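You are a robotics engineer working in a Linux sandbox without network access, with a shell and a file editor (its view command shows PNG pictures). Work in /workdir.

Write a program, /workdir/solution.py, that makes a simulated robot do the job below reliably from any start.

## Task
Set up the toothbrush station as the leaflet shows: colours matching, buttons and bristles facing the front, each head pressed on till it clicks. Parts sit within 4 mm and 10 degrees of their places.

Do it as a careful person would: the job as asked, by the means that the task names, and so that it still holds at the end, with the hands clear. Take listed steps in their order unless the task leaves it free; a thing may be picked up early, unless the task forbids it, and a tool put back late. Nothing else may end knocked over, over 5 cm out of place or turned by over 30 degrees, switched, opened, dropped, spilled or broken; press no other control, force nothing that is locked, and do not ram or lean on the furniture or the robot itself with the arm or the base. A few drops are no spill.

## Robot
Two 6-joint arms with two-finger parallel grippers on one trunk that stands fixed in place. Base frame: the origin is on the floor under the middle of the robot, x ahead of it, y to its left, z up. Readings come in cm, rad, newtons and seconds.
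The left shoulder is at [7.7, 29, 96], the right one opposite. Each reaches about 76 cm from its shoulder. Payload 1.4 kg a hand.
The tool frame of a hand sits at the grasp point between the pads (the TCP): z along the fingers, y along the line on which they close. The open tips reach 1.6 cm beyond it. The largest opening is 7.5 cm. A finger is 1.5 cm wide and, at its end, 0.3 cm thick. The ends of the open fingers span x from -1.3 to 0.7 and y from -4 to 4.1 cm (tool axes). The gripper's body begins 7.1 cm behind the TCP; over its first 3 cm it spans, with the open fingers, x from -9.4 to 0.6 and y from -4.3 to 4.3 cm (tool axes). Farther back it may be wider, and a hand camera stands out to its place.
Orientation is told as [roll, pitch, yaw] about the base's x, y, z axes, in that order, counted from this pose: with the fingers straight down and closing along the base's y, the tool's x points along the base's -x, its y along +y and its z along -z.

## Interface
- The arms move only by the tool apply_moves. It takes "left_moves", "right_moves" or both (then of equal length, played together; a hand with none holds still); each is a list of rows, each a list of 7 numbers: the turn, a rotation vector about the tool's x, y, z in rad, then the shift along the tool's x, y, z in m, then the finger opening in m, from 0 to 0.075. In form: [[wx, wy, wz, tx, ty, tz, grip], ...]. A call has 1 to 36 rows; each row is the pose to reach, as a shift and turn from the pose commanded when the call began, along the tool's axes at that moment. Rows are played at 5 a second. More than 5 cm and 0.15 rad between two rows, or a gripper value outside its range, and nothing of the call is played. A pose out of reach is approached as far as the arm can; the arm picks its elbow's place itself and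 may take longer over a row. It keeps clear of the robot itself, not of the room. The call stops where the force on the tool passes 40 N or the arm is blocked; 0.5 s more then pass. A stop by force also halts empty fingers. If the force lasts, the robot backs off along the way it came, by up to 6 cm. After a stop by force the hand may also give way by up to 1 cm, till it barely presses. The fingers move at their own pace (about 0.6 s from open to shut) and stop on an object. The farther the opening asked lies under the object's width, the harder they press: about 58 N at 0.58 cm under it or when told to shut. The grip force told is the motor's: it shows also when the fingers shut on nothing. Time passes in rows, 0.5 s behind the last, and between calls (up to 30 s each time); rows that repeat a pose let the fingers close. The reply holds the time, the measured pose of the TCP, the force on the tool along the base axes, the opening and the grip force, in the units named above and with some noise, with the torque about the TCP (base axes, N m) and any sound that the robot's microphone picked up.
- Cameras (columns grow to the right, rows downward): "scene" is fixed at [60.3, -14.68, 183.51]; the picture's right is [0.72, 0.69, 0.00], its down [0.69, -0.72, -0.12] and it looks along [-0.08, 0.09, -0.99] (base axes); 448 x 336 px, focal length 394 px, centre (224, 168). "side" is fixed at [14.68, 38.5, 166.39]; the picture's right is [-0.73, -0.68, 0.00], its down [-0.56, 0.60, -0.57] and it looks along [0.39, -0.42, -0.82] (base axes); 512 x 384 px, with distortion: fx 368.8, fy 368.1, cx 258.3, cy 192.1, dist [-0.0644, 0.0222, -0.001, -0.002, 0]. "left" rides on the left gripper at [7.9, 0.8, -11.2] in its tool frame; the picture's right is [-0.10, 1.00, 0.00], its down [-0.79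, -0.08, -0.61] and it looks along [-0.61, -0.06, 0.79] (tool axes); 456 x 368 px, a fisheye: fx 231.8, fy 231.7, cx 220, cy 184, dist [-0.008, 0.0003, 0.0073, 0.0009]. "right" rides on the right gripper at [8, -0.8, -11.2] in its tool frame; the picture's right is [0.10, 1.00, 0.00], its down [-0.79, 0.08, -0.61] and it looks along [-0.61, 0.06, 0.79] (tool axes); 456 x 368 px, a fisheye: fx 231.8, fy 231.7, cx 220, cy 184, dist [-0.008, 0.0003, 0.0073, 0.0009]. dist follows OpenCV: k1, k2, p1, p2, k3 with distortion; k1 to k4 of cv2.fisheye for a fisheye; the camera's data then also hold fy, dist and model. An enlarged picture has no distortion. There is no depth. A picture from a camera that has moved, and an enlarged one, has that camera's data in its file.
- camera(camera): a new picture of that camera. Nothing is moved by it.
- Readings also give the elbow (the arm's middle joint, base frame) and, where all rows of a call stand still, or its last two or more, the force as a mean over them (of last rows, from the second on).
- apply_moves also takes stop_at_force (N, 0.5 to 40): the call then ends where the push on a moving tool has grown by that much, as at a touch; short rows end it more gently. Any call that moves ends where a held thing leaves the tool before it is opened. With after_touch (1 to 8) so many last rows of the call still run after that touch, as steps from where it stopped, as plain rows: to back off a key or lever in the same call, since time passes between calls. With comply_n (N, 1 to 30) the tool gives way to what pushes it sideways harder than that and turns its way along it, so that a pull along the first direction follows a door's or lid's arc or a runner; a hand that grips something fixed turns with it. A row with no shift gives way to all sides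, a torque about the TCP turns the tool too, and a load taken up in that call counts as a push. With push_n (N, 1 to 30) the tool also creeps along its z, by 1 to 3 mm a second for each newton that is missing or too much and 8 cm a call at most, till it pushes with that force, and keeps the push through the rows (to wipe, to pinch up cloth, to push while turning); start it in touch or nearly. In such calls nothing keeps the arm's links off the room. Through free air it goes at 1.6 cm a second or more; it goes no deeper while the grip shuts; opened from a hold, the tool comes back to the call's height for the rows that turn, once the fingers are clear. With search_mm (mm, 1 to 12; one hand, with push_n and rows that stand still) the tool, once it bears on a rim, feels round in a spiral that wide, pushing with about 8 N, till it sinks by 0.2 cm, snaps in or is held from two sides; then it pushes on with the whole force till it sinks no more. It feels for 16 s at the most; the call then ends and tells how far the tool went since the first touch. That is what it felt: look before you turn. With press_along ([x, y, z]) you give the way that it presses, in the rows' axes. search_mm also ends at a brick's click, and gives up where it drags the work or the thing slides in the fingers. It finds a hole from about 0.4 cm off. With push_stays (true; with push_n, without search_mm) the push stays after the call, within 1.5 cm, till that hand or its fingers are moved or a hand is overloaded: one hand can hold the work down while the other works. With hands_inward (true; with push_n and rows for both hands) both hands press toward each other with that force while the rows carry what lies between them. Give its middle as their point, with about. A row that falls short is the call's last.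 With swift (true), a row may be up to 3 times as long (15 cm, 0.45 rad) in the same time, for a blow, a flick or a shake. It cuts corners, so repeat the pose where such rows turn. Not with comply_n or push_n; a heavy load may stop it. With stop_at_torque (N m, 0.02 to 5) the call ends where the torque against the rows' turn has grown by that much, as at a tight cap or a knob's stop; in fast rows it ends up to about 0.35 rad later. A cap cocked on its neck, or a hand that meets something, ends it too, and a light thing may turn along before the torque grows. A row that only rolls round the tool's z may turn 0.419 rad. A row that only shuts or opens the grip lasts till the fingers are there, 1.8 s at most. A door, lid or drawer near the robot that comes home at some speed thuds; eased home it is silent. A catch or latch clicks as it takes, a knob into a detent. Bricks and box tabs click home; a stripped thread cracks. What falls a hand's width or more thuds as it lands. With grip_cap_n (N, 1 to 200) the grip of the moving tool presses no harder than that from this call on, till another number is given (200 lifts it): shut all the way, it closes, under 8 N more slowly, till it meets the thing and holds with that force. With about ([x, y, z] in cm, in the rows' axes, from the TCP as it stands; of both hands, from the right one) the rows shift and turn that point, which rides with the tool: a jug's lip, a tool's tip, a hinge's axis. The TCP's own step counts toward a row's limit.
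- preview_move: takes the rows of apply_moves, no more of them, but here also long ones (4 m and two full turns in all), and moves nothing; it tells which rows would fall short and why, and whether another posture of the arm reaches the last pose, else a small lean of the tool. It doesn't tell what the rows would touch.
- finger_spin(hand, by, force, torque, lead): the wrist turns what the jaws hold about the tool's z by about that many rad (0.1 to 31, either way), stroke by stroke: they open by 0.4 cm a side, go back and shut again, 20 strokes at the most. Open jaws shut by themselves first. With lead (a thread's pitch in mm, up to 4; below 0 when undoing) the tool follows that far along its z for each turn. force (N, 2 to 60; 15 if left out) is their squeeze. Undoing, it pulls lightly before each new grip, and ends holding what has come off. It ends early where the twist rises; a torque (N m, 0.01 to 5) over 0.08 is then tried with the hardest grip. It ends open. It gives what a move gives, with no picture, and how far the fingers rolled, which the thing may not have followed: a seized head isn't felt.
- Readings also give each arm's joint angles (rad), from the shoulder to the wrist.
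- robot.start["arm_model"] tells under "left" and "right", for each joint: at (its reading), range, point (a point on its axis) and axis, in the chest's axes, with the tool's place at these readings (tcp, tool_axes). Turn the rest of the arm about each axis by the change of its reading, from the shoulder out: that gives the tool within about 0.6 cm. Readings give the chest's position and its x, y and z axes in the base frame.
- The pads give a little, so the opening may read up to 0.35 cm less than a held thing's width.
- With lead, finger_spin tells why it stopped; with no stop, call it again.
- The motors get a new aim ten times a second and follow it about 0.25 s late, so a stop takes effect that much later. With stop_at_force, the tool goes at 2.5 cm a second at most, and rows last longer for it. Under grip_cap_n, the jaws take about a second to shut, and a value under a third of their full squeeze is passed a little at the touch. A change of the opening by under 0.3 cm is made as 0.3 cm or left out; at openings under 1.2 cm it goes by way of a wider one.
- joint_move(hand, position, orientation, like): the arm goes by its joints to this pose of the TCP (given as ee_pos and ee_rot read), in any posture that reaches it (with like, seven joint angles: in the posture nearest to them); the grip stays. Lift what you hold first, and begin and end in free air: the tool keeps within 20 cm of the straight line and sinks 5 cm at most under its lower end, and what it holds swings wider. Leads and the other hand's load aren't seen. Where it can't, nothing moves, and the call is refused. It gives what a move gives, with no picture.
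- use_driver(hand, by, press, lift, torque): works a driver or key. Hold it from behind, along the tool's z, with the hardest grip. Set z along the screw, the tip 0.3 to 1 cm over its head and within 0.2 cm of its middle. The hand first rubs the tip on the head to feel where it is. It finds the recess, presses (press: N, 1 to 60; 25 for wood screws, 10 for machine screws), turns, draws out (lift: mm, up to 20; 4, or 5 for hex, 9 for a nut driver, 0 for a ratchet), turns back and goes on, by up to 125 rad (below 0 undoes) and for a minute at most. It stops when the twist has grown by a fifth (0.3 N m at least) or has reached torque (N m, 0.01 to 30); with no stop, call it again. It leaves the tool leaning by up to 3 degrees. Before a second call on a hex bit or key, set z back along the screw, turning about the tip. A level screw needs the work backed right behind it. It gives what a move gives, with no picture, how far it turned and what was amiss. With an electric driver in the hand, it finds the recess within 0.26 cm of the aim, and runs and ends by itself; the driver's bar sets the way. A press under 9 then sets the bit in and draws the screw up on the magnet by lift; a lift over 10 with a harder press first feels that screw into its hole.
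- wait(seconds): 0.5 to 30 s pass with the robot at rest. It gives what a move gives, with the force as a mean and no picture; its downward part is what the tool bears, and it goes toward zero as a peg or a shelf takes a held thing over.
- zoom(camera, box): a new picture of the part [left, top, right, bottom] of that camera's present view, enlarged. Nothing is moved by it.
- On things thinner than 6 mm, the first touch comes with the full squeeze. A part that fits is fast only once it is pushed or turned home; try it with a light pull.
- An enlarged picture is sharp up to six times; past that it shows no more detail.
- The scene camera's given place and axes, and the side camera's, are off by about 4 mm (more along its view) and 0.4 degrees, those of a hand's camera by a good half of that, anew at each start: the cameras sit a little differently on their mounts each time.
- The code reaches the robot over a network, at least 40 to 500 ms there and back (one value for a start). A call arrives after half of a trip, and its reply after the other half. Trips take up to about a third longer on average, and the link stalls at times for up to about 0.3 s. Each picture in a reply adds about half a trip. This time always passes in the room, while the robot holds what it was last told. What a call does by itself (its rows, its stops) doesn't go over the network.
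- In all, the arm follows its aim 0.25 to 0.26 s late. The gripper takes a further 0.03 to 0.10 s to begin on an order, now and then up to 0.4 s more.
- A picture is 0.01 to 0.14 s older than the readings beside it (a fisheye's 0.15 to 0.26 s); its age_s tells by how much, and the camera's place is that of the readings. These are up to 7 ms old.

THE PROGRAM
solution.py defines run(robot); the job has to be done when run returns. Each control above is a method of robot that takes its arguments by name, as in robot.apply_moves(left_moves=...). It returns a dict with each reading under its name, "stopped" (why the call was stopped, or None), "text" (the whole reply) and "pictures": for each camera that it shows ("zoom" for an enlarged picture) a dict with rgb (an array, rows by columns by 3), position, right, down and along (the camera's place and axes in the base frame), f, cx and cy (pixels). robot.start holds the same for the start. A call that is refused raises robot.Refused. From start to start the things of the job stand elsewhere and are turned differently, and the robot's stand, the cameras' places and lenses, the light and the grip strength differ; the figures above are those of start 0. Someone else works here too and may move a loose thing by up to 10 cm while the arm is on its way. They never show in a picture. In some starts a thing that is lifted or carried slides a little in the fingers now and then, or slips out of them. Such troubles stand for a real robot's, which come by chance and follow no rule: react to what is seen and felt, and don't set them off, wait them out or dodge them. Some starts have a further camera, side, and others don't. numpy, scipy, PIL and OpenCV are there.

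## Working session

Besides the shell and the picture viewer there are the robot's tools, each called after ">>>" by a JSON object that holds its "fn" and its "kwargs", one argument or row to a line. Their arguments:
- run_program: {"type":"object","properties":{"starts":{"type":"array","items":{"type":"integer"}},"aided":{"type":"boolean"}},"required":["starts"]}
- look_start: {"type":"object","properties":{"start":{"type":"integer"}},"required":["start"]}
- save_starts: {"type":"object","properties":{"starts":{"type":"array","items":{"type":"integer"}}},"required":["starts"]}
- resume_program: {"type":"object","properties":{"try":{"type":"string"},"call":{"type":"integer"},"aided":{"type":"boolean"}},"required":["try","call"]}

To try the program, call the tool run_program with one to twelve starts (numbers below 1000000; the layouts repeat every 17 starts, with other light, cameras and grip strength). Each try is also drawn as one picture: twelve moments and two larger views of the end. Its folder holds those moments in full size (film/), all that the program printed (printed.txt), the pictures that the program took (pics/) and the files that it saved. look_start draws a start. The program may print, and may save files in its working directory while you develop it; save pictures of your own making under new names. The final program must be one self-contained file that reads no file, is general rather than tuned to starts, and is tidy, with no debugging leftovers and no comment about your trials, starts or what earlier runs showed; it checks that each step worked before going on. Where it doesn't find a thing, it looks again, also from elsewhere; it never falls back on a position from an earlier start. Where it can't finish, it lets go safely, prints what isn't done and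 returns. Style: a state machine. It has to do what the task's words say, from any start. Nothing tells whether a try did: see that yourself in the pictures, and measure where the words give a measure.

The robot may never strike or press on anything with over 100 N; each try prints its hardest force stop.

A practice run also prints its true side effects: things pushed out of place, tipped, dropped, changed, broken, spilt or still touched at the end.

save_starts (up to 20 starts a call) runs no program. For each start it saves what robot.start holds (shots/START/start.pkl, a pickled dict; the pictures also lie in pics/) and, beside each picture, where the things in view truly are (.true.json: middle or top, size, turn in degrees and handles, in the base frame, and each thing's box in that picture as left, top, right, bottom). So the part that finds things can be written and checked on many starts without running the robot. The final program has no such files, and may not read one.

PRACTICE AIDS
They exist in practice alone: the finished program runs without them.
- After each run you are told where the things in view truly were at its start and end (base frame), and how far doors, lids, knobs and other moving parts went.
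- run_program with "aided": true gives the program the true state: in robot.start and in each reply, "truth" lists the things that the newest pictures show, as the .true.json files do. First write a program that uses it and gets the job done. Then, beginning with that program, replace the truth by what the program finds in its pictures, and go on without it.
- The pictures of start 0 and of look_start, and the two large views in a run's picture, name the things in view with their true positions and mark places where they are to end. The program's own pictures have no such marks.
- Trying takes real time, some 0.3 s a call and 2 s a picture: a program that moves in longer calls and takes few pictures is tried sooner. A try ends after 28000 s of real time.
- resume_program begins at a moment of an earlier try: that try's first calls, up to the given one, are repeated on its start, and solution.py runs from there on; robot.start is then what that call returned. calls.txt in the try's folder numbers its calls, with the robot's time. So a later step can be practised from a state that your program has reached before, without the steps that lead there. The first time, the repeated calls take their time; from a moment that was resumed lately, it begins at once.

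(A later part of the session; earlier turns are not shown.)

```bash
cd /workdir && cat src/p7_rig.py && cat lg.sh && cat dev.py
```

```text
# ----------------------------------------------------------------------- rig

# How far a thing may be from where it is thought to be: in the fingers, where it is only guessed,
# where it was seen to rest, and on its seat.
SLIP = spread([0.5, 0.03, 0.5], [2, 8, 2])
GUESS = spread(0.5, 7)
SLIDE = spread([0.5, 0.5, 0.05], [0.7, 0.7, 7])
RATTLE = spread([0.1, 0.1, 0.3], [0.5, 0.5, 8])


class Setback(Exception):
    """A step has not gone as planned."""


class Rig:
    """The robot's two arms and cameras, with the world as it is known."""

    def __init__(self, robot):
        self.robot = robot
        self.arms = {side: Arm(robot.start, side) for side in ("left", "right")}
        self.world = World(self.arms)
        self.planner = Planner(self.world)
        self.sounds, self.steady = "", True

    def level(self):
        return self.world.pose("table").p[2]

    # ---- moving

    def send(self, arm, rows, **how):
        rows = np.c_[turn_of(rows.R), rows.p / 100, np.full(len(rows.p), arm.grip / 100)]
        try:
            reply = self.robot.apply_moves(**{arm.side + "_moves": rows.round(6).tolist()}, **how)
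        except self.robot.Refused as refusal:
            raise Setback("a move of the %s arm was refused: %s" % (arm.side, refusal)) from None
        self.note(reply)
        self.steady = False
        if reply["stopped"] or any("out of reach" in key for key in reply):
            arm.anchor()
            raise self.obstruction(arm, arm.q, reply["stopped"] or "a move was out of the %s arm's reach" % arm.side)

    def obstruction(self, arm, q, reason):
        """A setback at a posture, which is shunned from now on unless a held part may be to blame."""
        if not self.planner.load(arm):
            self.planner.obstructed[arm.side].append(q)
        return Setback(reason)

    def note(self, reply):
        for arm in self.arms.values():
            self.world.arm_moved(arm, arm.read(reply))
        self.sounds += str(reply.get("heard", ""))

    def play(self, arm, postures, free=True, **how):
        """Moves through joint postures, one a row, leading each joint by what friction and strain
        hold it back. What a free move falls short by is made up for in the next ones."""
        aims, before = [], arm.q
        for step in np.diff(np.vstack([arm.q, postures]), axis=0):
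            arm.trend = np.clip(arm.trend + step / STIR, -1, 1)
            aims.append(arm.trend * FRICTION_LAG - arm.strain * SERVO_GIVE + arm.bias)
        aims = postures + np.array(aims)
        rows = arm.chain(arm.told)[0].inverse() @ arm.chain(aims)[0]
        self.send(arm, Pose.join([line(Pose(), rows[0], 2.8), rows[1:]]), **how)
        arm.told, short = aims[-1], postures[-1] - arm.q
        miss = arm.chain(arm.q)[0].to(arm.chain(postures[-1])[0])
        if free and (norm(miss[:3]) > 2.5 or norm(miss[3:]) > 0.09):
            self.play(arm, np.tile(arm.q, (2, 1)), free=False)
            raise self.obstruction(arm, arm.q, "the %s arm did not get where it was sent" % arm.side)
        if free:
            arm.bias += short * (0.4 + 0.5 * ramp(norm(arm.q - before), 0.05, 0.5))

    def stay(self, arm, rows=2, **how):
        self.send(arm, Pose(np.zeros((rows, 3))), **how)

    def set_grip(self, arm, opening, force=200):
        arm.grip = opening
        self.stay(arm, grip_cap_n=force)

    def follow(self, arm, corners, pace=3.5, **how):
        """Goes by straight lines in joint space through postures, at up to pace cm a row."""
        path = between(np.vstack([arm.q, corners]), 0.02)
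        tools = arm.chain(path)[0]
        steps = tools[:-1].to(tools[1:])
        size = np.maximum(norm(steps[:, :3]) / pace, norm(steps[:, 3:]) / min(0.11, 0.04 * pace))
        way = np.r_[0, np.cumsum(size + 1e-9)]
        count = int(way[-1]) + 2
        marks = np.r_[(np.arange(1, count) - 0.5) / (count - 1), 1, 1] * way[-1]
        postures = np.array([np.interp(marks, way, joint) for joint in path.T]).T
        for rows in np.array_split(postures, len(postures) // 32 + 1):
            self.play(arm, rows, **how)

    def glide(self, arm, hand, pace=1.0, **how):
        """Moves the hand on a straight line to a pose."""
        self.follow(arm, arm.joints_for(line(arm.hand(), hand, 1.0)), pace, **how)

    def settle(self, arm, hand, within, tries):
        """Closes the gap that friction leaves between the hand and a pose."""
        for _ in range(tries):
            miss = arm.hand().to(hand)
            if norm(miss[:3]) < within and norm(miss[3:]) < within / 8:
                break
            self.play(arm, np.tile(arm.joints_for(hand), (2, 1)))

    def withdraw(self, arm):
        """Takes the hand out of a tight place: upward with a part, else rather backward."""
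        hand, load = arm.hand(), self.planner.load(arm)
        ways = [EZ] if load else [-hand.axis, unit(EZ - hand.axis), EZ]
        paths = [arm.joints_for(line(hand, hand.shifted(BACK_OFF * way), 1.0)) for way in ways]
        paths = [path[np.minimum.accumulate(arm.leeway(path)) > 0] for path in paths]
        paths = [path for path in paths if len(path) > 1]
        rooms = [min(self.planner.room(arm, path, arm.opening, passing=True).min(), 0.3) + 0.02 * len(path)
                 for path in paths]
        if paths and hand.p[2] < self.level() + 26:
            self.follow(arm, paths[int(np.argmax(rooms))], 0.7)

    def travel(self, arm, q, grip=None):
        """Goes to a posture by a clear path, with the other arm out of the way if need be. A part
        that is about to touch something is lifted first."""
        if self.planner.load(arm) and self.planner.room(arm, arm.q[None], arm.opening, passing=True) < 0.2:
            self.withdraw(arm)
        opening = max(arm.opening, grip or 0)
        route = self.planner.route(arm, q, opening)
        other = self.planner.other(arm)
        if route is None and not self.parked(other):
            way = self.planner.route(other, self.planner.parking(other), other.opening)
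            if way is not None:
                self.drive(other, way)
                route = self.planner.route(arm, q, opening)
        if route is None:
            self.planner.obstructed[arm.side].append(q)
            raise Setback("there is no clear path for the %s arm" % arm.side)
        arm.grip = arm.grip if grip is None else grip
        self.drive(arm, route)

    def drive(self, arm, route):
        """Follows a route. Where the empty hand meets something unknown, it backs off."""
        load, path = self.planner.load(arm), between(np.vstack([arm.q, route]), 0.02)
        try:
            self.follow(arm, route, 2.5 if load else 3.5)
        except Setback:
            if not load:
                self.follow(arm, path[max(norm(path - arm.q).argmin() - 8, 0)], 1.5)
            raise
        if load:
            self.world.loosen(load.name, spread([0.06, 0.01, 0.06], [0.2, 0.8, 0.2]))

    def parked(self, arm):
        return norm(arm.q - self.planner.parking(arm)) < 0.1

    def park(self, arm):
        if not self.parked(arm):
            self.travel(arm, self.planner.parking(arm))

    # ---- looking

    def view(self, arm, points, distance, cost_of_way, but=(), lowest=0.0):
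        """Brings a camera to where it sees these points. False if there is no such place."""
        for q in itertools.islice(self.planner.vantages(arm, points, distance, cost_of_way, but, lowest), 4):
            route = self.planner.route(arm, q, arm.opening)
            if route is not None:
                self.drive(arm, route)
                return True
        return False

    def look(self, arm, points):
        """An enlarged picture of these points from a hand's camera, once the arms have come to rest."""
        if not self.steady:
            self.note(self.robot.wait(seconds=0.7))
            self.steady = True
        data = self.robot.zoom(camera=arm.side, box=arm.window(points))["pictures"]["zoom"]
        picture = Picture(data, arm.gains)
        q = arm.solve(picture.eye @ arm.mount.inverse())
        self.world.arm_moved(arm, q - arm.q)
        arm.q, picture.eye = q, self.world.eye(arm)
        return picture

    def see(self, arm, names, margin=1.0, points=None, seek=True):
        """Pictures some things, or these points of them, and measures them. Returns their matches."""
        world = self.world
        if points is None:
            points = np.vstack([world.pose(name).out(world.bodies[name].skin) for name in names])
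        margin += min(2.5 * world.doubt(names[0], arm.side, points.mean(0)), 3)
        return self.measure(arm, self.look(arm, star(points[:, None], margin).reshape(-1, 3)), names, seek)

    def freedom(self, body):
        if not body.loose:
            return SLIP if body.parent in self.arms else RATTLE
        return SLIDE + spread(0, [0, 0, 7], body.local.R) if body.sure else GUESS

    def measure(self, arm, picture, names, seek=True):
        """Refines all that a picture shows, and may seek the named things farther off. A part
        that is missing from it is no longer sure."""
        world, matches = self.world, {}
        bodies = [world.bodies["station"], world.bodies["board"]]
        for body in bodies + sorted(world.parts(), key=lambda part: part.name not in names):
            jump = self.freedom(body) if seek and body.name in names else None
            matches[body.name] = world.measure(picture, arm, body.name, jump)
            if matches[body.name].absent and body.kind in LENGTH and not world.carried(body.name):
                body.sure = False
        return [matches[name] for name in names]
#!/bin/bash
# lg.sh folder : short log
grep -v "^  #\|^      off" $1/log.txt | sed -E 's/ [a-zA-Z-]+:[0-9.]+\/[0-9]+\/[0-9]+//g' | cut -c1-${2:-190}

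import pickle,time,traceback
np.set_printoptions(precision=2,suppress=True,linewidth=250)
LOG=open('log.txt','w'); STATE={'call':0,'pic':0,'truth':None,'t0':time.time(),'data':None,'M':{}}
def say(*a): print(*a,file=LOG,flush=True)
def short(n):
    w=n.split(); return w[0]+'-'+w[3][0] if len(w)>3 else w[0][0]+'H' if len(w)==2 else n
class Tap:
    def __init__(s,r): s.r=r; s.start=r.start; s.Refused=r.Refused
    def __getattr__(s,k):
        def f(**kw):
            r=getattr(s.r,k)(**kw); STATE['call']+=1; STATE['reply']=r
            if 'truth' in r and r.get('pictures'): STATE['truth']=r['truth']
            if k=='zoom': STATE['data']=r['pictures']['zoom']
            if k in('apply_moves','wait'):
                h='left' if 'left_moves' in kw else 'right'; rows=kw.get(h+'_moves',[[0]*7])
                extra={a:b for a,b in r.items() if not a.startswith(('left_','right_','chest','stopped in')) and 'allow a turn' not in a and a not in('t','text','pictures','stopped','truth')}
                say('  #%d t%.0f %s n%d d%.2f g%.2f'%(STATE['call'],r['t'],h[0],len(rows),100*norm(np.array(rows[-1][3:6])),100*rows[-1][6]),{a:b for a,b in kw.items() if 'moves' not in a} or '',np.array(r[h+'_ee_pos']),'F',np.array(r[h+'_force']),'op',r[h+'_opening'],r[h+'_grasp_force'],('STOP '+r['stopped'][:75]) if r['stopped'] else '',extra or '',('TEXT '+r['text'][-200:].replace('\n',' | ')) if 'click' in r['text'] or 'thud' in r['text'] else '')
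            return r
        return f
def snapshot(W):
    return dict(arms={h:(a.q.copy(),a.errors.copy(),a.opening) for h,a in W.arms.items()},cov=W.cov.astype(np.float32),slots=dict(W.slots),bodies=[(b.name,b.kind,b.colour,b.parent,b.local.p.copy(),b.local.R.copy(),b.sure) for b in W.bodies.values()])
_mi=Match.__init__
def _m_init(s,middle=None,information=None,pull=None,edges=(),good=(),blended=(),whole=1,surprise=0.0,marking=0.0):
    _mi(s,middle,information,pull,edges,good,blended,whole,surprise,marking); s.marking=marking; k=np.logical_or(good,np.logical_not(blended))
    s.edges,s.good,s.surprise=(edges[k],good[k],surprise) if len(edges) else ((),(),0)
Match.__init__=_m_init
TN={'handle':'toothbrush handle','ring':'name ring','head':'brush head','timer':'sand timer','beaker':'rinsing beaker'}
def versus(W,n):
    T=STATE['truth']; b=W.bodies.get(n)
    if not T or b is None or b.kind not in TN: return ''
    T=T['things'] if isinstance(T,dict) else T
    for t in T:
        if t['name']=='toothbrush station': STATE['st']=np.array(t['centre'])+(0,0,1.5)
    c=[t for t in T if t['name']==TN[b.kind]]
    if 'st' not in STATE or not c: return ''
    m=W.pose('station').into(W.middle(n))+STATE['st']; t=min(c,key=lambda t:norm(np.array(t['centre'])-m)); P=W.pose('station').inverse()@W.pose(n)
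    return 'T%s yaw %.0f/%.0f tilt %.0f/%.0f'%(np.round(10*(m-t['centre'])).astype(int),heading(P.R[:,0]),wrapped(t['yaw']+90),angle_between(P.axis,EZ),t['tilt'])
_wm=World.measure
def _measure(self,picture,arm,name,*a,**k):
    e=self.eye(arm); m=_wm(self,picture,arm,name,*a,**k); name=='fingers' and say('fingers',arm.side,'%.2f/%.1f/%d'%(m.quality,m.surprise,len(m.edges)),(arm.eye_in_hand()@arm.mount.inverse()).p); e2=picture.eye; picture.eye=e
    if len(m.edges): m.px=picture.project(m.edges.place)
    picture.eye=e2; STATE['M'][name]=m; return m
World.measure=_measure
_look=Rig.look
def _l(self,arm,points):
    p=_look(self,arm,points); STATE['pic']+=1; p.number=STATE['pic']
    d={k:v for k,v in STATE['data'].items() if k!='rgb'}
    pickle.dump((arm.side,STATE['call'],d,snapshot(self.world),STATE['truth']),open('s%03d.pkl'%p.number,'wb')); cv2.imwrite('s%03d.png'%p.number,STATE['data']['rgb'][:,:,::-1])
    return p
Rig.look=_l
_rm=Rig.measure
def _m(self,arm,p,names,*a,**k):
    W=self.world; before=arm.hand(); mid={n:W.middle(n)-W.pose('station').p for n in names if n in W.bodies and 'station' in W.bodies}
    STATE['M']=M={}; out=_rm(self,arm,p,names,*a,**k); d=before.to(arm.hand())
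    say('v%03d #%d'%(p.number,STATE['call']),arm.side[0],'f%d'%p.f,'hand %.2f %.2f'%(norm(d[:3]),np.degrees(norm(d[3:]))),' '.join('%s%s:%.2f/%.0f/%d'%('*'*(n in names),short(n),m.quality,m.surprise,len(m.edges)) for n,m in M.items() if len(m.edges) or n in names),' '.join('%s d%s %s'%(short(n),np.round(10*(W.middle(n)-W.pose('station').p-c),1),versus(W,n)) for n,c in mid.items() if n in W.bodies and n not in('station','board')))
    im=cv2.resize(np.uint8(np.clip(p.rgb[:,:,::-1]*255,0,255)),None,fx=1.5,fy=1.5,interpolation=cv2.INTER_CUBIC)
    for m in M.values():
        for u,g in zip(getattr(m,'px',()),m.good):
            cv2.circle(im,tuple(np.round(((u+.5)*1.5-.5)*16).astype(int)),16,((0,255,0) if m.ok else (255,255,0)) if g else (0,0,255),-1,cv2.LINE_AA,4)
    cv2.imwrite('v%03d.jpg'%p.number,im); return out
Rig.measure=_m
_send=Rig.send; FORCES=[]
def _s(self,arm,rows,**how):
    cmd=arm.solve(arm.chain(arm.told)[0]@rows[-1]); _send(self,arm,rows,**how); r=STATE['reply']; h=arm.side
    FORCES.append((STATE['call'],h,cmd,arm.q.copy(),r[h+'_force'],r.get(h+'_mean force'),r[h+'_torque'],r['stopped'])); return r
Rig.send=_s
def _wrap(name):
    f=getattr(Task,name)
    def g(self):
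        say('== %s'%name.upper(),'#%d'%STATE['call'],short(self.job.name) if self.job and name not in('choose','plan','finish') else '','cpu%.0f real%.0f'%(time.process_time(),time.time()-STATE['t0'])) if name!='choose' else 0
        try: r=f(self)
        except Setback as e: say('!!!! SETBACK',e); raise
        W=self.world; j=self.job
        if name=='plan' and r is State.FETCH:
            G=self.grasp; say('   plan',short(j.name),self.arm.side,'h%.1f p%.0f y%.0f'%(G.p[2],np.degrees(np.arctan2(norm(G.axis[:2]),-G.axis[2])),heading(G.R[:,1])-90),self.stopover and (self.stopover.p,self.stopover.axis))
        if name in('survey','search'):
            for b in W.parts():
                if name=='survey' or b is j.part: say('   ',short(b.name),b.sure,W.middle(b.name),W.pose(b.name).axis,W.pose(b.name).R[:,0])
        if name=='survey':
            for n in('table','station','board','leaflet'):
                if n in W.bodies: say('   ',n,W.pose(n).p,heading(W.pose(n).R[:,1])-90)
        if name in('align','insert','press','release') and j.name in W.bodies: say('   misfit',np.array(self.misfit(j)),10*self.offset(j.part,self.goal(j)),'doubt %.2f'%(10*W.doubt(j.name,j.base,W.pose(j.name).p)),self.sounds,j.part.sure)
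        if name=='fetch': say('   held',(j.part.local.inverse()).p,'planned',self.grasp.p,np.degrees(self.grasp.to(j.part.local.inverse())[3:]))
        if name=='review':
            say('   ',short(j.name),self.done(j),j.name in W.bodies and (np.array(self.misfit(j)),self.yaws(j)))
        return r
    setattr(Task,name,g)
for _st in State:
    if _st is not State.END: _wrap(_st.name.lower())
_nudge=Worker.nudge
def _n(self,arm,hand,**how):
    r=_nudge(self,arm,hand,**how); b=self.planner.load(arm)
    if b: say('      off',10*(self.world.pose(b.name).p-(hand@b.local).p),'rot',np.degrees(hand.to(arm.hand())[3:]))
    return r
Worker.nudge=_n
_run=run
def run(robot):
    pickle.dump(dict(robot.start),open('start.pkl','wb'))
    try: _run(Tap(robot))
    except Exception: say(traceback.format_exc()); raise
    finally: pickle.dump(FORCES,open('forces.pkl','wb')); say('real',time.time()-STATE['t0'],'cpu',time.process_time())
```

```bash
cd /workdir && grep -n -i "setback" runs/028_start76/log.txt | head -30; echo; grep -n -i "setback" runs/028_start68/log.txt | head; echo;  grep -n -i "setback" runs/028_start74/log.txt | head; ls runs/028_start76 | head -20
```

```text
376:!!!! SETBACK stopped in row 7 (left hand): the held thing left the tool; the commanded pose is now the measured one
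988:!!!! SETBACK the right arm did not get where it was sent
998:!!!! SETBACK the right arm did not get where it was sent
1006:!!!! SETBACK the right arm did not get where it was sent
1014:!!!! SETBACK the right arm did not get where it was sent
1022:!!!! SETBACK the right arm did not get where it was sent
1030:!!!! SETBACK the right arm did not get where it was sent
1039:!!!! SETBACK the right arm did not get where it was sent
1049:!!!! SETBACK the right arm did not get where it was sent
1059:!!!! SETBACK the right arm did not get where it was sent
1068:!!!! SETBACK the right arm did not get where it was sent
1077:!!!! SETBACK the right arm did not get where it was sent
1086:!!!! SETBACK the right arm did not get where it was sent
1094:!!!! SETBACK the right arm did not get where it was sent
1103:!!!! SETBACK the right arm did not get where it was sent
1112:!!!! SETBACK the right arm did not get where it was sent
1119:!!!! SETBACK the right arm did not get where it was sent

437:!!!! SETBACK stopped in row 6 (left hand): the held thing left the tool; the commanded pose is now the measured one
1026:!!!! SETBACK the right arm did not get where it was sent
1036:!!!! SETBACK the right arm did not get where it was sent

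1185:!!!! SETBACK the right arm did not get where it was sent
calls.txt
film
film.png
forces.pkl
log.txt
pics
printed.txt
s001.pkl
s001.png
s002.pkl
s002.png
s003.pkl
s003.png
s004.pkl
s004.png
s005.pkl
s005.png
s006.pkl
s006.png
s007.pkl
```

```bash
cd /workdir && sed -n 905,1010p runs/028_start76/log.txt | grep -v "^      off" | sed -E 's/ [a-zA-Z-]+:[0-9.]+\/[0-9]+\/[0-9]+//g' | cut -c1-230
```

```text
  #590 t971 r n2 d0.17 g0.00  [57.03  2.93 95.18] F [2.8 1.6 1.3] op 1.27 53.1   
  #591 t972 r n2 d0.84 g0.00  [57.14  2.92 95.01] F [0.  0.3 3. ] op 1.27 52.8   
   misfit [0.36 1.39 0.91] [ 3.05  1.85 13.86] doubt 0.57  True
== PRESS #591 head-p cpu124 real843
  #592 t974 r n2 d1.66 g0.00  [56.73  2.77 94.86] F [0.4 0.6 3. ] op 1.27 53.1   
  #593 t975 r n2 d1.89 g0.00  [56.53  2.39 94.11] F [0.7 0.5 7.5] op 1.27 52.6   
  #594 t976 r n2 d1.67 g0.00  [56.77  2.62 93.55] F [-0.6 -0.1 10.9] op 1.27 52.9   
  #595 t977 r n2 d2.56 g0.00  [56.59  2.39 92.95] F [ 1.9  0.7 15.8] op 1.27 52.6  {'heard': 'snap'} 
  #596 t978 r n2 d1.99 g0.00  [56.73  2.64 93.01] F [-2.7  0.3 12.3] op 1.27 53.5   
  #597 t979 r n2 d1.63 g0.00  [56.74  2.57 93.34] F [-1.7 -0.3  6.1] op 1.27 52.6   
  #598 t980 r n2 d1.31 g0.00  [56.85  2.62 93.44] F [-2.5 -0.6  3.8] op 1.27 52.6   
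  #599 t982 r n2 d2.41 g0.00  [56.9   2.67 93.76] F [-1.1 -0.5 -2.2] op 1.27 53.1   
  #600 t983 r n2 d0.38 g0.00  [56.86  2.76 93.66] F [-2.  -0.8 -1.8] op 1.27 53.0   
   misfit [0.03 0.02 0.1 ] [-0.29  0.07  0.2 ] doubt 0.68 snap True
== RELEASE #600 head-p cpu124 real853
  #601 t984 r n2 d0.10 g0.00  [56.83  2.81 93.63] F [-0.7 -0.7  0.7] op 1.27 52.8   
  #602 t985 r n2 d0.00 g2.64 {'grip_cap_n': 200} [56.86  2.79 93.61] F [-0.5 -0.1  0. ] op 2.67 0.1   
  #603 t987 r n7 d4.75 g2.64  [55.23 -0.62 95.89] F [ 2.6  0.4 -0.6] op 2.67 0.1   
  #604 t989 r n1 d0.00 g0.00 {'seconds': 0.7} [55.21 -0.63 95.89] F [2.  1.3 0.5] op 2.67 0.0   
v140 #605 r f847 hand 0.12 0.18 *pH:0.00/0/0 *head-p:0.99/3/174 head-p d[ 0.6 -0.8  0.4] T[ 2 -1  1] yaw 4/3 tilt 0/0 pH d[ 0.2 -0.4  0. ] T[-1 -1  1] yaw 1/1 tilt 0/0
v141 #606 l f950 hand 0.02 0.03 *pH:0.00/0/0 *head-p:0.93/3/175 head-p d[0.2 0.7 0. ] T[ 3 -1  1] yaw 2/3 tilt 0/0 pH d[ 0.1  0.5 -0. ] T[-1 -1  1] yaw 0/1 tilt 0/0
   misfit [0.03 0.04 0.34] [ 0.17 -0.18  0.45] doubt 0.25 snap True
== REVIEW #606 pH cpu125 real858
  #607 t995 r n19 d50.80 g2.64  [ 28.58 -43.11 104.62] F [ 0.9 -1.2  0.6] op 2.67 0.1   
  #608 t997 l n6 d10.06 g3.29  [52.62  4.99 94.39] F [ 0.2 -0.2  0.7] op 3.29 0.1   
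  #609 t998 r n1 d0.00 g0.00 {'seconds': 0.7} [ 28.55 -43.1  104.61] F [ 0.3  0.6 -0.3] op 2.67 0.0   
v142 #610 l f418 hand 0.18 0.43 *pH:0.73/2/132 pH d[ 0.2 -0.1  0. ] T[-1 -1  1] yaw -0/1 tilt 0/0
    pH True (array([0.07, 0.04, 0.16]), array([-0.35,  2.51]))
== PLAN #610  cpu126 real863
   plan head-t right h2.7 p60 y0 None
== FETCH #610 head-t cpu128 real866
  #611 t1005 l n17 d46.49 g3.29  [ 28.16  43.21 105.21] F [ 0.5 -0.8 -1. ] op 3.29 0.0   
  #612 t1008 r n15 d40.14 g3.64  [ 54.52 -24.9   80.14] F [0.2 0.2 1.2] op 3.67 0.1   
  #613 t1010 r n1 d0.00 g0.00 {'seconds': 0.7} [ 54.57 -24.9   80.19] F [0.5 0.7 1.1] op 3.67 0.1   
v143 #614 r f673 hand 0.08 0.03 *head-t:0.92/1/141 head-t d[-0. -0. -0.] T[2 0 0] yaw -8/-8 tilt 0/0
  #615 t1012 r n3 d0.90 g3.64  [ 54.74 -25.67  79.49] F [-0.5 -0.1  1.1] op 3.67 0.1   
  #616 t1014 r n6 d3.42 g3.64 {'stop_at_force': 18} [ 57.69 -26.3   77.83] F [-2.9  0.3  1.6] op 3.67 0.0   
  #617 t1016 r n1 d0.00 g0.00 {'seconds': 0.7} [ 57.69 -26.3   77.83] F [-1.8 -0.9  1.5] op 3.67 0.0   
v144 #618 r f576 hand 0.11 0.14 *head-t:0.85/2/117 head-t d[-0.  0. -0.] T[2 0 0] yaw -8/-8 tilt 0/0
  #619 t1017 r n2 d0.19 g3.64  [ 57.8  -26.27  77.9 ] F [-1.8  0.   0.5] op 3.67 0.0   
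  #620 t1018 r n2 d0.31 g3.64  [ 57.75 -26.26  77.77] F [-0.2  0.4  0.5] op 3.67 0.0   
  #621 t1020 r n2 d0.00 g0.00 {'grip_cap_n': 200} [ 57.78 -26.17  77.81] F [-0.1  0.4  0.5] op 1.33 53.1   
  #622 t1022 r n7 d3.24 g0.00  [ 57.79 -26.16  80.76] F [ 0.4  0.5 -1.6] op 1.33 52.9   
  #623 t1023 r n1 d0.00 g0.00 {'seconds': 0.7} [ 57.8  -26.16  80.77] F [ 1.1  0.2 -1.3] op 1.33 52.8   
v145 #624 r f524 hand 0.16 0.26 *head-t:0.84/5/56 head-t d[-0.1 -1.1  0.3] T[3 0 1] yaw -5/-9 tilt 1/2
   held [-0.5   0.04  2.59] planned [-0.52  0.    2.7 ] [-0.76 -0.63 -3.37]
== CARRY #624 head-t cpu129 real877
  #625 t1032 r n24 d38.83 g0.00  [57.26  8.96 96.66] F [-1.3 -0.9  0.5] op 1.33 53.1   
  #626 t1036 l n18 d43.41 g3.29  [ 62.54  17.09 100.71] F [-0.2  0.1  0.6] op 3.29 0.2   
== ALIGN #626 head-t cpu131 real888
  #627 t1038 r n1 d0.00 g0.00 {'seconds': 0.7} [57.33  9.01 96.62] F [-1.8 -1.9  0.6] op 1.32 52.9   
v146 #628 r f456 hand 0.09 0.11 *tH:1.00/1/31 *head-t:0.87/2/46 head-t d[-1.1  0.5  0.6] T[ 3 -1  1] yaw 1/-5 tilt 1/2 tH d[ 0. -0. -0.] T[ 1 -1  1] yaw 1/1 tilt 0/0
v147 #629 l f627 hand 0.09 0.04 *tH:1.00/2/27 *head-t:0.89/2/35 head-t d[-0.6  0.   0. ] T[ 2 -1  1] yaw 2/-5 tilt 2/2 tH d[ 0.  0. -0.] T[ 1 -1  1] yaw 1/1 tilt 0/0
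  #630 t1041 r n5 d1.32 g0.00  [57.07  8.91 95.86] F [-3.2 -2.  -0.7] op 1.32 53.0   
  #631 t1042 r n1 d0.00 g0.00 {'seconds': 0.7} [57.01  8.85 95.79] F [-2.  -1.7 -0.8] op 1.32 53.0   
v148 #632 r f500 hand 0.06 0.06 *tH:1.00/1/36 *head-t:0.88/1/51 head-t d[-0.3 -0.5  0.1] T[ 2 -1  1] yaw 0/-6 tilt 0/0 tH d[-0. -0.  0.] T[ 1 -1  1] yaw 1/1 tilt 0/0
v149 #633 l f669 hand 0.02 0.01 *tH:1.00/1/29 *head-t:0.97/1/34 head-t d[-0.2  0.   0. ] T[ 2 -1  1] yaw 0/-6 tilt 0/0 tH d[-0.  0. -0.] T[ 1 -1  1] yaw 1/1 tilt 0/0
  #634 t1045 r n3 d0.30 g0.00  [56.59  8.42 94.71] F [2.4 2.9 0.1] op 1.32 53.5   
  #635 t1046 r n1 d0.00 g0.00 {'seconds': 0.7} [56.59  8.43 94.73] F [2.2 2.2 0.5] op 1.32 53.1   
v150 #636 r f568 hand 0.05 0.03 *tH:0.88/0/33 *head-t:0.89/0/57 head-t d[ 0.2 -0.   0.4] T[ 2 -1  3] yaw -0/-6 tilt 2/2 tH d[-0. -0.  0.] T[ 1 -1  1] yaw 1/1 tilt 0/0
v151 #637 l f732 hand 0.03 0.03 *tH:1.00/1/29 *head-t:0.98/1/41 head-t d[ 0.5 -0.1 -2.3] T[ 2 -1  1] yaw -1/-6 tilt 2/2 tH d[-0.  0. -0.] T[ 1 -1  1] yaw 1/1 tilt 0/0
  #638 t1050 r n6 d0.64 g0.00  [56.65  8.51 95.24] F [2.6 2.6 0.8] op 1.32 53.0   
  #639 t1051 r n1 d0.00 g0.00 {'seconds': 0.7} [56.66  8.56 95.3 ] F [2.7 3.1 0.6] op 1.32 53.2   
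v152 #640 r f545 hand 0.20 0.17 *tH:0.94/3/36 *head-t:0.70/3/53 head-t d[ 0.5 -1.1 -1. ] T[ 1 -1  0] yaw -0/-5 tilt 3/3 tH d[ 0.  0. -0.] T[ 1 -1  1] yaw 1/1 tilt 0/0
v153 #641 l f716 hand 0.02 0.04 *tH:1.00/1/29 *head-t:0.95/5/38 head-t d[ 0.6 -0.2  0.5] T[ 2 -1  0] yaw 0/-5 tilt 2/3 tH d[-0.  0. -0.] T[ 1 -1  1] yaw 1/1 tilt 0/0
  #642 t1055 r n5 d0.75 g0.00  [56.08  8.1  95.29] F [3.3 2.6 0. ] op 1.32 52.7   
   misfit [1.92 2.13 0.8 ] [-13.1  -14.1   21.26] doubt 0.65  True
== INSERT #642 head-t cpu135 real912
  #643 t1056 r n2 d2.21 g0.00  [54.75  6.7  94.62] F [2.  2.7 0.6] op 1.32 53.2   
  #644 t1057 r n3 d3.82 g0.00  [57.63  9.58 96.79] F [-0.9 -1.7  0.7] op 1.32 53.1   
!!!! SETBACK the right arm did not get where it was sent
== RECOVER #644 head-t cpu135 real914
  #645 t1059 l n4 d0.00 g3.29  [ 62.57  17.05 100.61] F [-0.1 -0.6  0.3] op 3.29 0.1   
  #646 t1061 l n9 d4.70 g3.29  [ 60.84  20.03 102.64] F [2.1 0.8 0.9] op 3.29 0.0   
  #647 t1063 r n4 d0.00 g0.00  [57.51  9.44 96.8 ] F [ 0.3 -0.9 -0.2] op 1.32 53.2   
== CARRY #647 head-t cpu135 real918
== STAGE #647 head-t cpu135 real918
  #648 t1070 l n18 d39.62 g3.29  [ 28.38  42.86 104.82] F [1.9 0.3 0.3] op 3.29 0.2   
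  #649 t1074 r n13 d14.51 g0.00  [59.06  6.88 82.33] F [-4.8 -4.2  1.5] op 1.32 53.6   
  #650 t1076 r n3 d4.86 g0.00  [62.62  8.49 83.26] F [-5.4 -6.4  0. ] op 1.32 52.8   
!!!! SETBACK the right arm did not get where it was sent
== RECOVER #650 head-t cpu138 real935
  #651 t1077 l n4 d0.00 g3.29  [ 28.32  42.87 104.78] F [ 0.6 -0.2  0.1] op 3.29 0.1   
  #652 t1078 r n4 d0.00 g0.00  [62.6   8.52 83.27] F [-3.8 -5.4  0.3] op 1.32 53.3   
== CARRY #652 head-t cpu138 real938
== STAGE #652 head-t cpu138 real938
  #653 t1091 r n19 d28.67 g0.00  [ 50.85  15.25 109.56] F [ 0.2 -2.3 -0.6] op 1.32 53.0   
  #654 t1092 r n2 d1.72 g0.00  [ 49.49  13.71 108.83] F [2.  2.4 0.5] op 1.32 52.7   
!!!! SETBACK the right arm did not get where it was sent
== RECOVER #654 head-t cpu146 real958
  #655 t1094 l n4 d0.00 g3.29  [ 28.28  42.86 104.78] F [0.7 0.5 0.7] op 3.29 0.0   
  #656 t1095 r n4 d0.00 g0.00  [ 49.52  13.88 109.05] F [2.4 2.4 1.1] op 1.32 52.8   
== CARRY #656 head-t cpu146 real959
```

```bash
cd /workdir && sed -n 975,1050p runs/028_start68/log.txt | grep -v "^      off" | sed -E 's/ [a-zA-Z-]+:[0-9.]+\/[0-9]+\/[0-9]+//g' | cut -c1-230; echo ......; sed -n 1165,1195p runs/028_start74/log.txt | grep -v "^      off" | sed -E 's/ [a-zA-Z-]+:[0-9.]+\/[0-9]+\/[0-9]+//g' | cut -c1-230
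```

```text
  #622 t1076 r n2 d0.26 g0.00  [51.76  4.94 93.99] F [-1.  -0.6  0.4] op 1.3 58.4   
   misfit [ 0.16 -0.01  0.43] [-1.19  1.05 -0.11] doubt 0.73 snap True
== RELEASE #622 head-p cpu132 real922
  #623 t1077 r n2 d0.16 g0.00  [51.83  5.1  93.98] F [-2.5 -3.7 -0.9] op 1.3 58.4   
  #624 t1078 r n2 d0.00 g2.64 {'grip_cap_n': 200} [51.82  5.09 93.98] F [1.3 0.8 1. ] op 2.59 0.1   
  #625 t1080 r n7 d4.73 g2.64  [48.19  6.12 96.17] F [ 0.4  0.  -1.4] op 2.59 0.1   
  #626 t1082 r n1 d0.00 g0.00 {'seconds': 0.7} [48.19  6.11 96.2 ] F [-0.4 -0.1 -1.6] op 2.59 0.1   
v143 #627 r f839 hand 0.10 0.10 *pH:1.00/1/12 *head-p:0.93/3/172 head-p d[-0.5  0.3  0.2] T[ 1 -1  0] yaw -5/-5 tilt 0/1 pH d[-0.3  0.1  0. ] T[-1 -1  1] yaw -3/0 tilt 0/0
v144 #628 l f1138 hand 0.07 0.03 *pH:0.00/0/0 *head-p:0.86/2/98 head-p d[ 0.6 -0.1  0.2] T[ 2 -1  0] yaw -5/-5 tilt 0/1 pH d[ 0.3 -0.   0. ] T[ 0 -1  1] yaw -3/0 tilt 0/0
   misfit [0.02 0.03 0.21] [-0.1   0.18  0.34] doubt 0.32 snap True
== REVIEW #628 pH cpu134 real928
  #629 t1089 r n20 d53.31 g2.64  [ 28.72 -43.2  105.12] F [ 2.  -0.8  1.3] op 2.59 0.1   
  #630 t1092 l n10 d17.76 g3.80  [47.4   5.16 94.11] F [-0.6  1.2  0.3] op 3.84 0.1   
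  #631 t1093 r n1 d0.00 g0.00 {'seconds': 0.7} [ 28.8  -43.17 105.06] F [ 1.  -0.7  1.3] op 2.59 0.0   
v145 #632 l f426 hand 0.17 0.17 *pH:0.71/1/138 pH d[ 0.1 -0.1  0. ] T[ 0 -1  1] yaw -1/0 tilt 0/0
    pH True (array([0.09, 0.03, 0.22]), array([-1.35, -5.35]))
== PLAN #632  cpu135 real933
   plan head-y right h2.5 p35 y-10 None
== FETCH #632 head-y cpu136 real934
  #633 t1100 l n17 d43.85 g3.80  [ 28.41  43.   104.89] F [1.9 1.1 0.5] op 3.84 0.1   
  #634 t1104 r n15 d39.93 g3.64  [ 56.28 -25.69  81.87] F [-1.5  0.4  0.9] op 3.58 0.0   
  #635 t1105 r n1 d0.00 g0.00 {'seconds': 0.7} [ 56.32 -25.69  81.88] F [-1.5  0.4  1. ] op 3.58 0.2   
v146 #636 r f783 hand 0.10 0.08 *head-y:0.90/1/174 head-y d[-0. -0.  0.] T[2 0 0] yaw 10/10 tilt 0/0
  #637 t1108 r n4 d1.06 g3.64  [ 56.78 -25.97  81.2 ] F [-0.5  0.9  0.9] op 3.58 0.0   
  #638 t1110 r n6 d3.54 g3.64 {'stop_at_force': 18} [ 58.53 -25.96  78.32] F [-2.9 -0.6  0.8] op 3.58 0.1   
  #639 t1112 r n1 d0.00 g0.00 {'seconds': 0.7} [ 58.55 -25.96  78.32] F [-2.8 -0.2  0.2] op 3.58 0.0   
v147 #640 r f600 hand 0.04 0.02 *head-y:0.89/1/158 head-y d[-0. -0. -0.] T[2 0 0] yaw 10/10 tilt 0/0
  #641 t1114 r n2 d0.16 g3.64  [ 58.57 -25.91  78.14] F [-1.3 -0.2  1.2] op 3.58 0.1   
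  #642 t1115 r n2 d0.05 g3.64  [ 58.73 -25.95  78.13] F [-2.5 -0.3  1.2] op 3.58 0.0   
  #643 t1116 r n2 d0.08 g3.64  [ 58.69 -25.9   78.06] F [0.9 0.7 0.4] op 3.58 0.0   
  #644 t1117 r n2 d0.00 g0.00 {'grip_cap_n': 200} [ 58.82 -25.88  78.09] F [-3.2  0.1  0.8] op 1.3 58.0   
  #645 t1120 r n7 d3.40 g0.00  [ 58.76 -25.76  81.09] F [ 0.7  0.2 -1.2] op 1.3 58.1   
  #646 t1121 r n1 d0.00 g0.00 {'seconds': 0.7} [ 58.76 -25.76  81.11] F [-0.6  0.5 -0.7] op 1.3 58.0   
v148 #647 r f530 hand 0.16 0.10 *head-y:1.00/1/58 head-y d[-0.3 -1.  -0.5] T[1 1 1] yaw 14/10 tilt 2/1
   held [-0.22  0.05  2.49] planned [-0.34  0.06  2.49] [-0.19 -1.08 -3.83]
== CARRY #647 head-y cpu137 real945
  #648 t1126 r n17 d30.38 g0.00  [52.49 -0.22 96.65] F [0.1 0.8 1.4] op 1.3 57.8   
  #649 t1131 l n19 d43.75 g3.80  [ 60.25  12.78 102.67] F [-3.   0.1 -1.3] op 3.84 0.1   
== ALIGN #649 head-y cpu137 real951
  #650 t1132 r n1 d0.00 g0.00 {'seconds': 0.7} [52.51 -0.21 96.56] F [0.  0.8 0.8] op 1.3 58.2   
v149 #651 r f544 hand 0.07 0.04 *head-y:0.98/1/59 *yH:1.00/1/28 head-y d[-0.1  0.4 -0.6] T[ 2 -1  0] yaw 1/-2 tilt 1/1 yH d[0. 0. 0.] T[ 0 -2  0] yaw -1/-1 tilt 0/0
v150 #652 l f858 hand 0.15 0.18 *head-y:0.84/3/19 *yH:0.95/1/21 head-y d[ -7.9   1.7 -46.2] T[ -6   1 -46] yaw 1/-2 tilt 1/1 yH d[ 0. -0. -0.] T[ 0 -2  0] yaw -1/-1 tilt 0/0
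   misfit [ 0.82 -1.52  1.01] [ -7.17   4.04 -15.18] doubt 1.30  True
== CARRY #652 head-y cpu138 real954
== STAGE #652 head-y cpu138 real954
  #653 t1141 l n19 d44.03 g3.80  [ 27.98  42.54 104.74] F [1.6 1.3 1.7] op 3.84 0.1   
  #654 t1143 r n8 d13.47 g0.00  [50.81 -2.34 91.69] F [-3.2 -1.7 31.9] op 1.28 57.8  {'heard': 'snap'} 
  #655 t1145 r n4 d8.16 g0.00  [51.36 -2.4  93.2 ] F [-3.2 -0.4 11.4] op 1.28 57.9   
!!!! SETBACK the right arm did not get where it was sent
== RECOVER #655 head-y cpu140 real968
  #656 t1147 l n4 d0.00 g3.80  [ 27.92  42.53 104.72] F [ 0.8  1.1 -0.1] op 3.84 0.1   
  #657 t1148 r n4 d0.00 g0.00  [51.38 -2.42 93.2 ] F [-2.7 -1.2 10.5] op 1.28 57.9   
  #658 t1151 r n9 d5.71 g0.00  [50.81 -2.68 96.98] F [-0.9 -0.8 -2.6] op 1.28 58.3   
== CARRY #658 head-y cpu140 real975
== STAGE #658 head-y cpu140 real975
  #659 t1156 r n9 d4.18 g0.00  [ 50.74  -2.96 101.36] F [-0.8  0.6 -2.7] op 1.28 58.5   
  #660 t1159 r n11 d16.49 g0.00  [51.99  0.96 92.68] F [ 7.   0.2 22.2] op 1.38 57.7   
  #661 t1161 r n5 d9.55 g0.00  [51.65  1.07 92.22] F [-0.2 -0.8 -2.2] op 1.31 57.6   
!!!! SETBACK the right arm did not get where it was sent
== RECOVER #661 head-y cpu142 real986
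  #662 t1162 l n4 d0.00 g3.80  [ 27.89  42.53 104.72] F [ 0.1  0.6 -0.1] op 3.84 0.0   
  #663 t1164 r n4 d0.00 g0.00  [51.71  1.09 92.29] F [ 0.3  0.5 -1.3] op 1.31 58.1   
  #664 t1166 r n9 d4.22 g0.00  [51.57  0.92 96.67] F [-0.1 -0.4 -2.6] op 1.31 58.0   
== CARRY #664 head-y cpu142 real990
== STAGE #664 head-y cpu142 real990
  #665 t1172 r n9 d4.45 g0.00  [ 51.43   0.94 101.  ] F [-0.2 -0.8 -2.7] op 1.31 58.3   
  #666 t1175 r n12 d16.88 g0.00  [45.27  4.06 86.44] F [-2.  -1.8  0.7] op 1.31 58.2   
  #667 t1176 r n1 d0.00 g0.00 {'seconds': 0.7} [45.29  4.07 86.45] F [-1.5 -1.6  1.3] op 1.31 58.0   
v151 #668 r f449 hand 0.15 0.13 *head-y:0.11/1/109 head-y d[-1.2  0.7  0.6] T[-20 -11 -42] yaw 44/51 tilt 0/47
  #669 t1180 r n7 d2.83 g0.00  [45.64  4.85 83.85] F [-0.6  0.2  2.7] op 1.28 57.4   
  #670 t1181 r n2 d0.69 g0.00  [45.41  4.61 83.59] F [0.5 0.  0.6] op 1.28 58.5   
  #671 t1182 r n2 d0.24 g0.00  [45.33  4.6  83.61] F [-0.5 -0.6 -0.1] op 1.28 58.1   
......
  #725 t1071 r n16 d10.75 g0.00  [42.87 -1.69 85.  ] F [ 1.1 -2.1  0.8] op 5.37 17.6   
  #726 t1075 l n14 d38.75 g2.64  [32.81  6.71 91.26] F [ 0.  -0.5 -0.1] op 2.66 0.2   
== ALIGN #726 beaker cpu126 real969
  #727 t1076 r n1 d0.00 g0.00 {'seconds': 0.7} [42.94 -1.62 84.96] F [ 0.3 -2.6  1.4] op 5.37 17.1   
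v156 #728 r f424 hand 0.20 0.39 *station:1.00/3/75 *beaker:0.18/3/106 beaker d[ 1.6 -0.9  0.7] T[ -2 -16   5] yaw 159/-45 tilt 2/27
v157 #729 l f779 hand 0.07 0.06 *station:0.68/1/25 *beaker:0.99/5/101 beaker d[ 2.8 16.6 -4.4] T[1 0 1] yaw 163/-45 tilt 26/27
   misfit [ 3.23  3.32 26.43] [11.75 30.11 33.22] doubt 0.60  True
== CARRY #729 beaker cpu128 real974
  #730 t1080 r n9 d4.49 g0.00  [42.4  -1.52 89.18] F [ 0.  -0.2 -1.5] op 5.37 16.8   
  #731 t1083 l n14 d38.74 g2.64  [ 28.16  42.76 104.94] F [ 0.  -0.1 -0.2] op 2.66 0.1   
  #732 t1088 r n14 d3.66 g0.00  [41.86 -1.18 86.08] F [-1.7 -0.6 -0.1] op 5.22 16.8   
  #733 t1092 l n17 d38.87 g2.64  [34.94  7.55 90.42] F [-0.5  0.2  0.9] op 2.66 0.1   
== ALIGN #733 beaker cpu128 real985
  #734 t1093 r n1 d0.00 g0.00 {'seconds': 0.7} [41.86 -1.17 86.05] F [-0.3 -1.  -0.1] op 5.22 17.0   
v158 #735 r f578 hand 0.04 0.10 *station:0.98/1/50 *beaker:0.81/4/124 beaker d[9.1 7.5 8. ] T[ 9  6 -9] yaw 120/-85 tilt 17/19
v159 #736 l f808 hand 0.10 0.35 *station:0.94/2/62 *beaker:0.92/3/83 beaker d[-8.8 -8.   9. ] T[ 0 -2  0] yaw 120/-85 tilt 18/19
   misfit [ 1.53  5.26 18.34] [ 8.67 12.57 52.62] doubt 0.83  True
== CARRY #736 beaker cpu129 real989
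  #737 t1099 r n19 d1.50 g0.00  [40.82 -2.62 84.71] F [-6.1 -7.4  0. ] op 5.22 17.1   
  #738 t1101 r n3 d2.49 g0.00  [40.21 -3.23 84.66] F [-2.  -2.   0.7] op 5.22 17.0   
!!!! SETBACK the right arm did not get where it was sent
== RECOVER #738 beaker cpu130 real995
  #739 t1102 l n4 d0.00 g2.64  [35.54  8.02 90.39] F [1.3 2.3 0.4] op 2.63 0.0   
  #740 t1104 l n9 d4.75 g2.64  [33.26 10.24 93.55] F [ 1.6  0.1 -0.8] op 2.66 0.1   
  #741 t1106 r n4 d0.00 g0.00  [40.47 -2.87 84.58] F [-1.4 -1.   0.3] op 5.22 17.2   
  #742 t1108 r n9 d4.71 g0.00  [40.29 -2.95 88.96] F [ 2.5  1.5 -0.6] op 5.22 17.3   
== CARRY #742 beaker cpu130 real999
  #743 t1110 r n5 d5.86 g0.00  [42.9  -0.76 84.83] F [0.7 0.1 0.4] op 5.22 17.2   
  #744 t1119 l n27 d20.23 g2.64  [52.48 11.62 87.75] F [-3.1  1.1  1.3] op 2.66 0.2   
== ALIGN #744 beaker cpu133 real1008
  #745 t1120 r n1 d0.00 g0.00 {'seconds': 0.7} [42.91 -0.74 84.73] F [ 0.2  0.2 -0.2] op 5.22 17.2   
```

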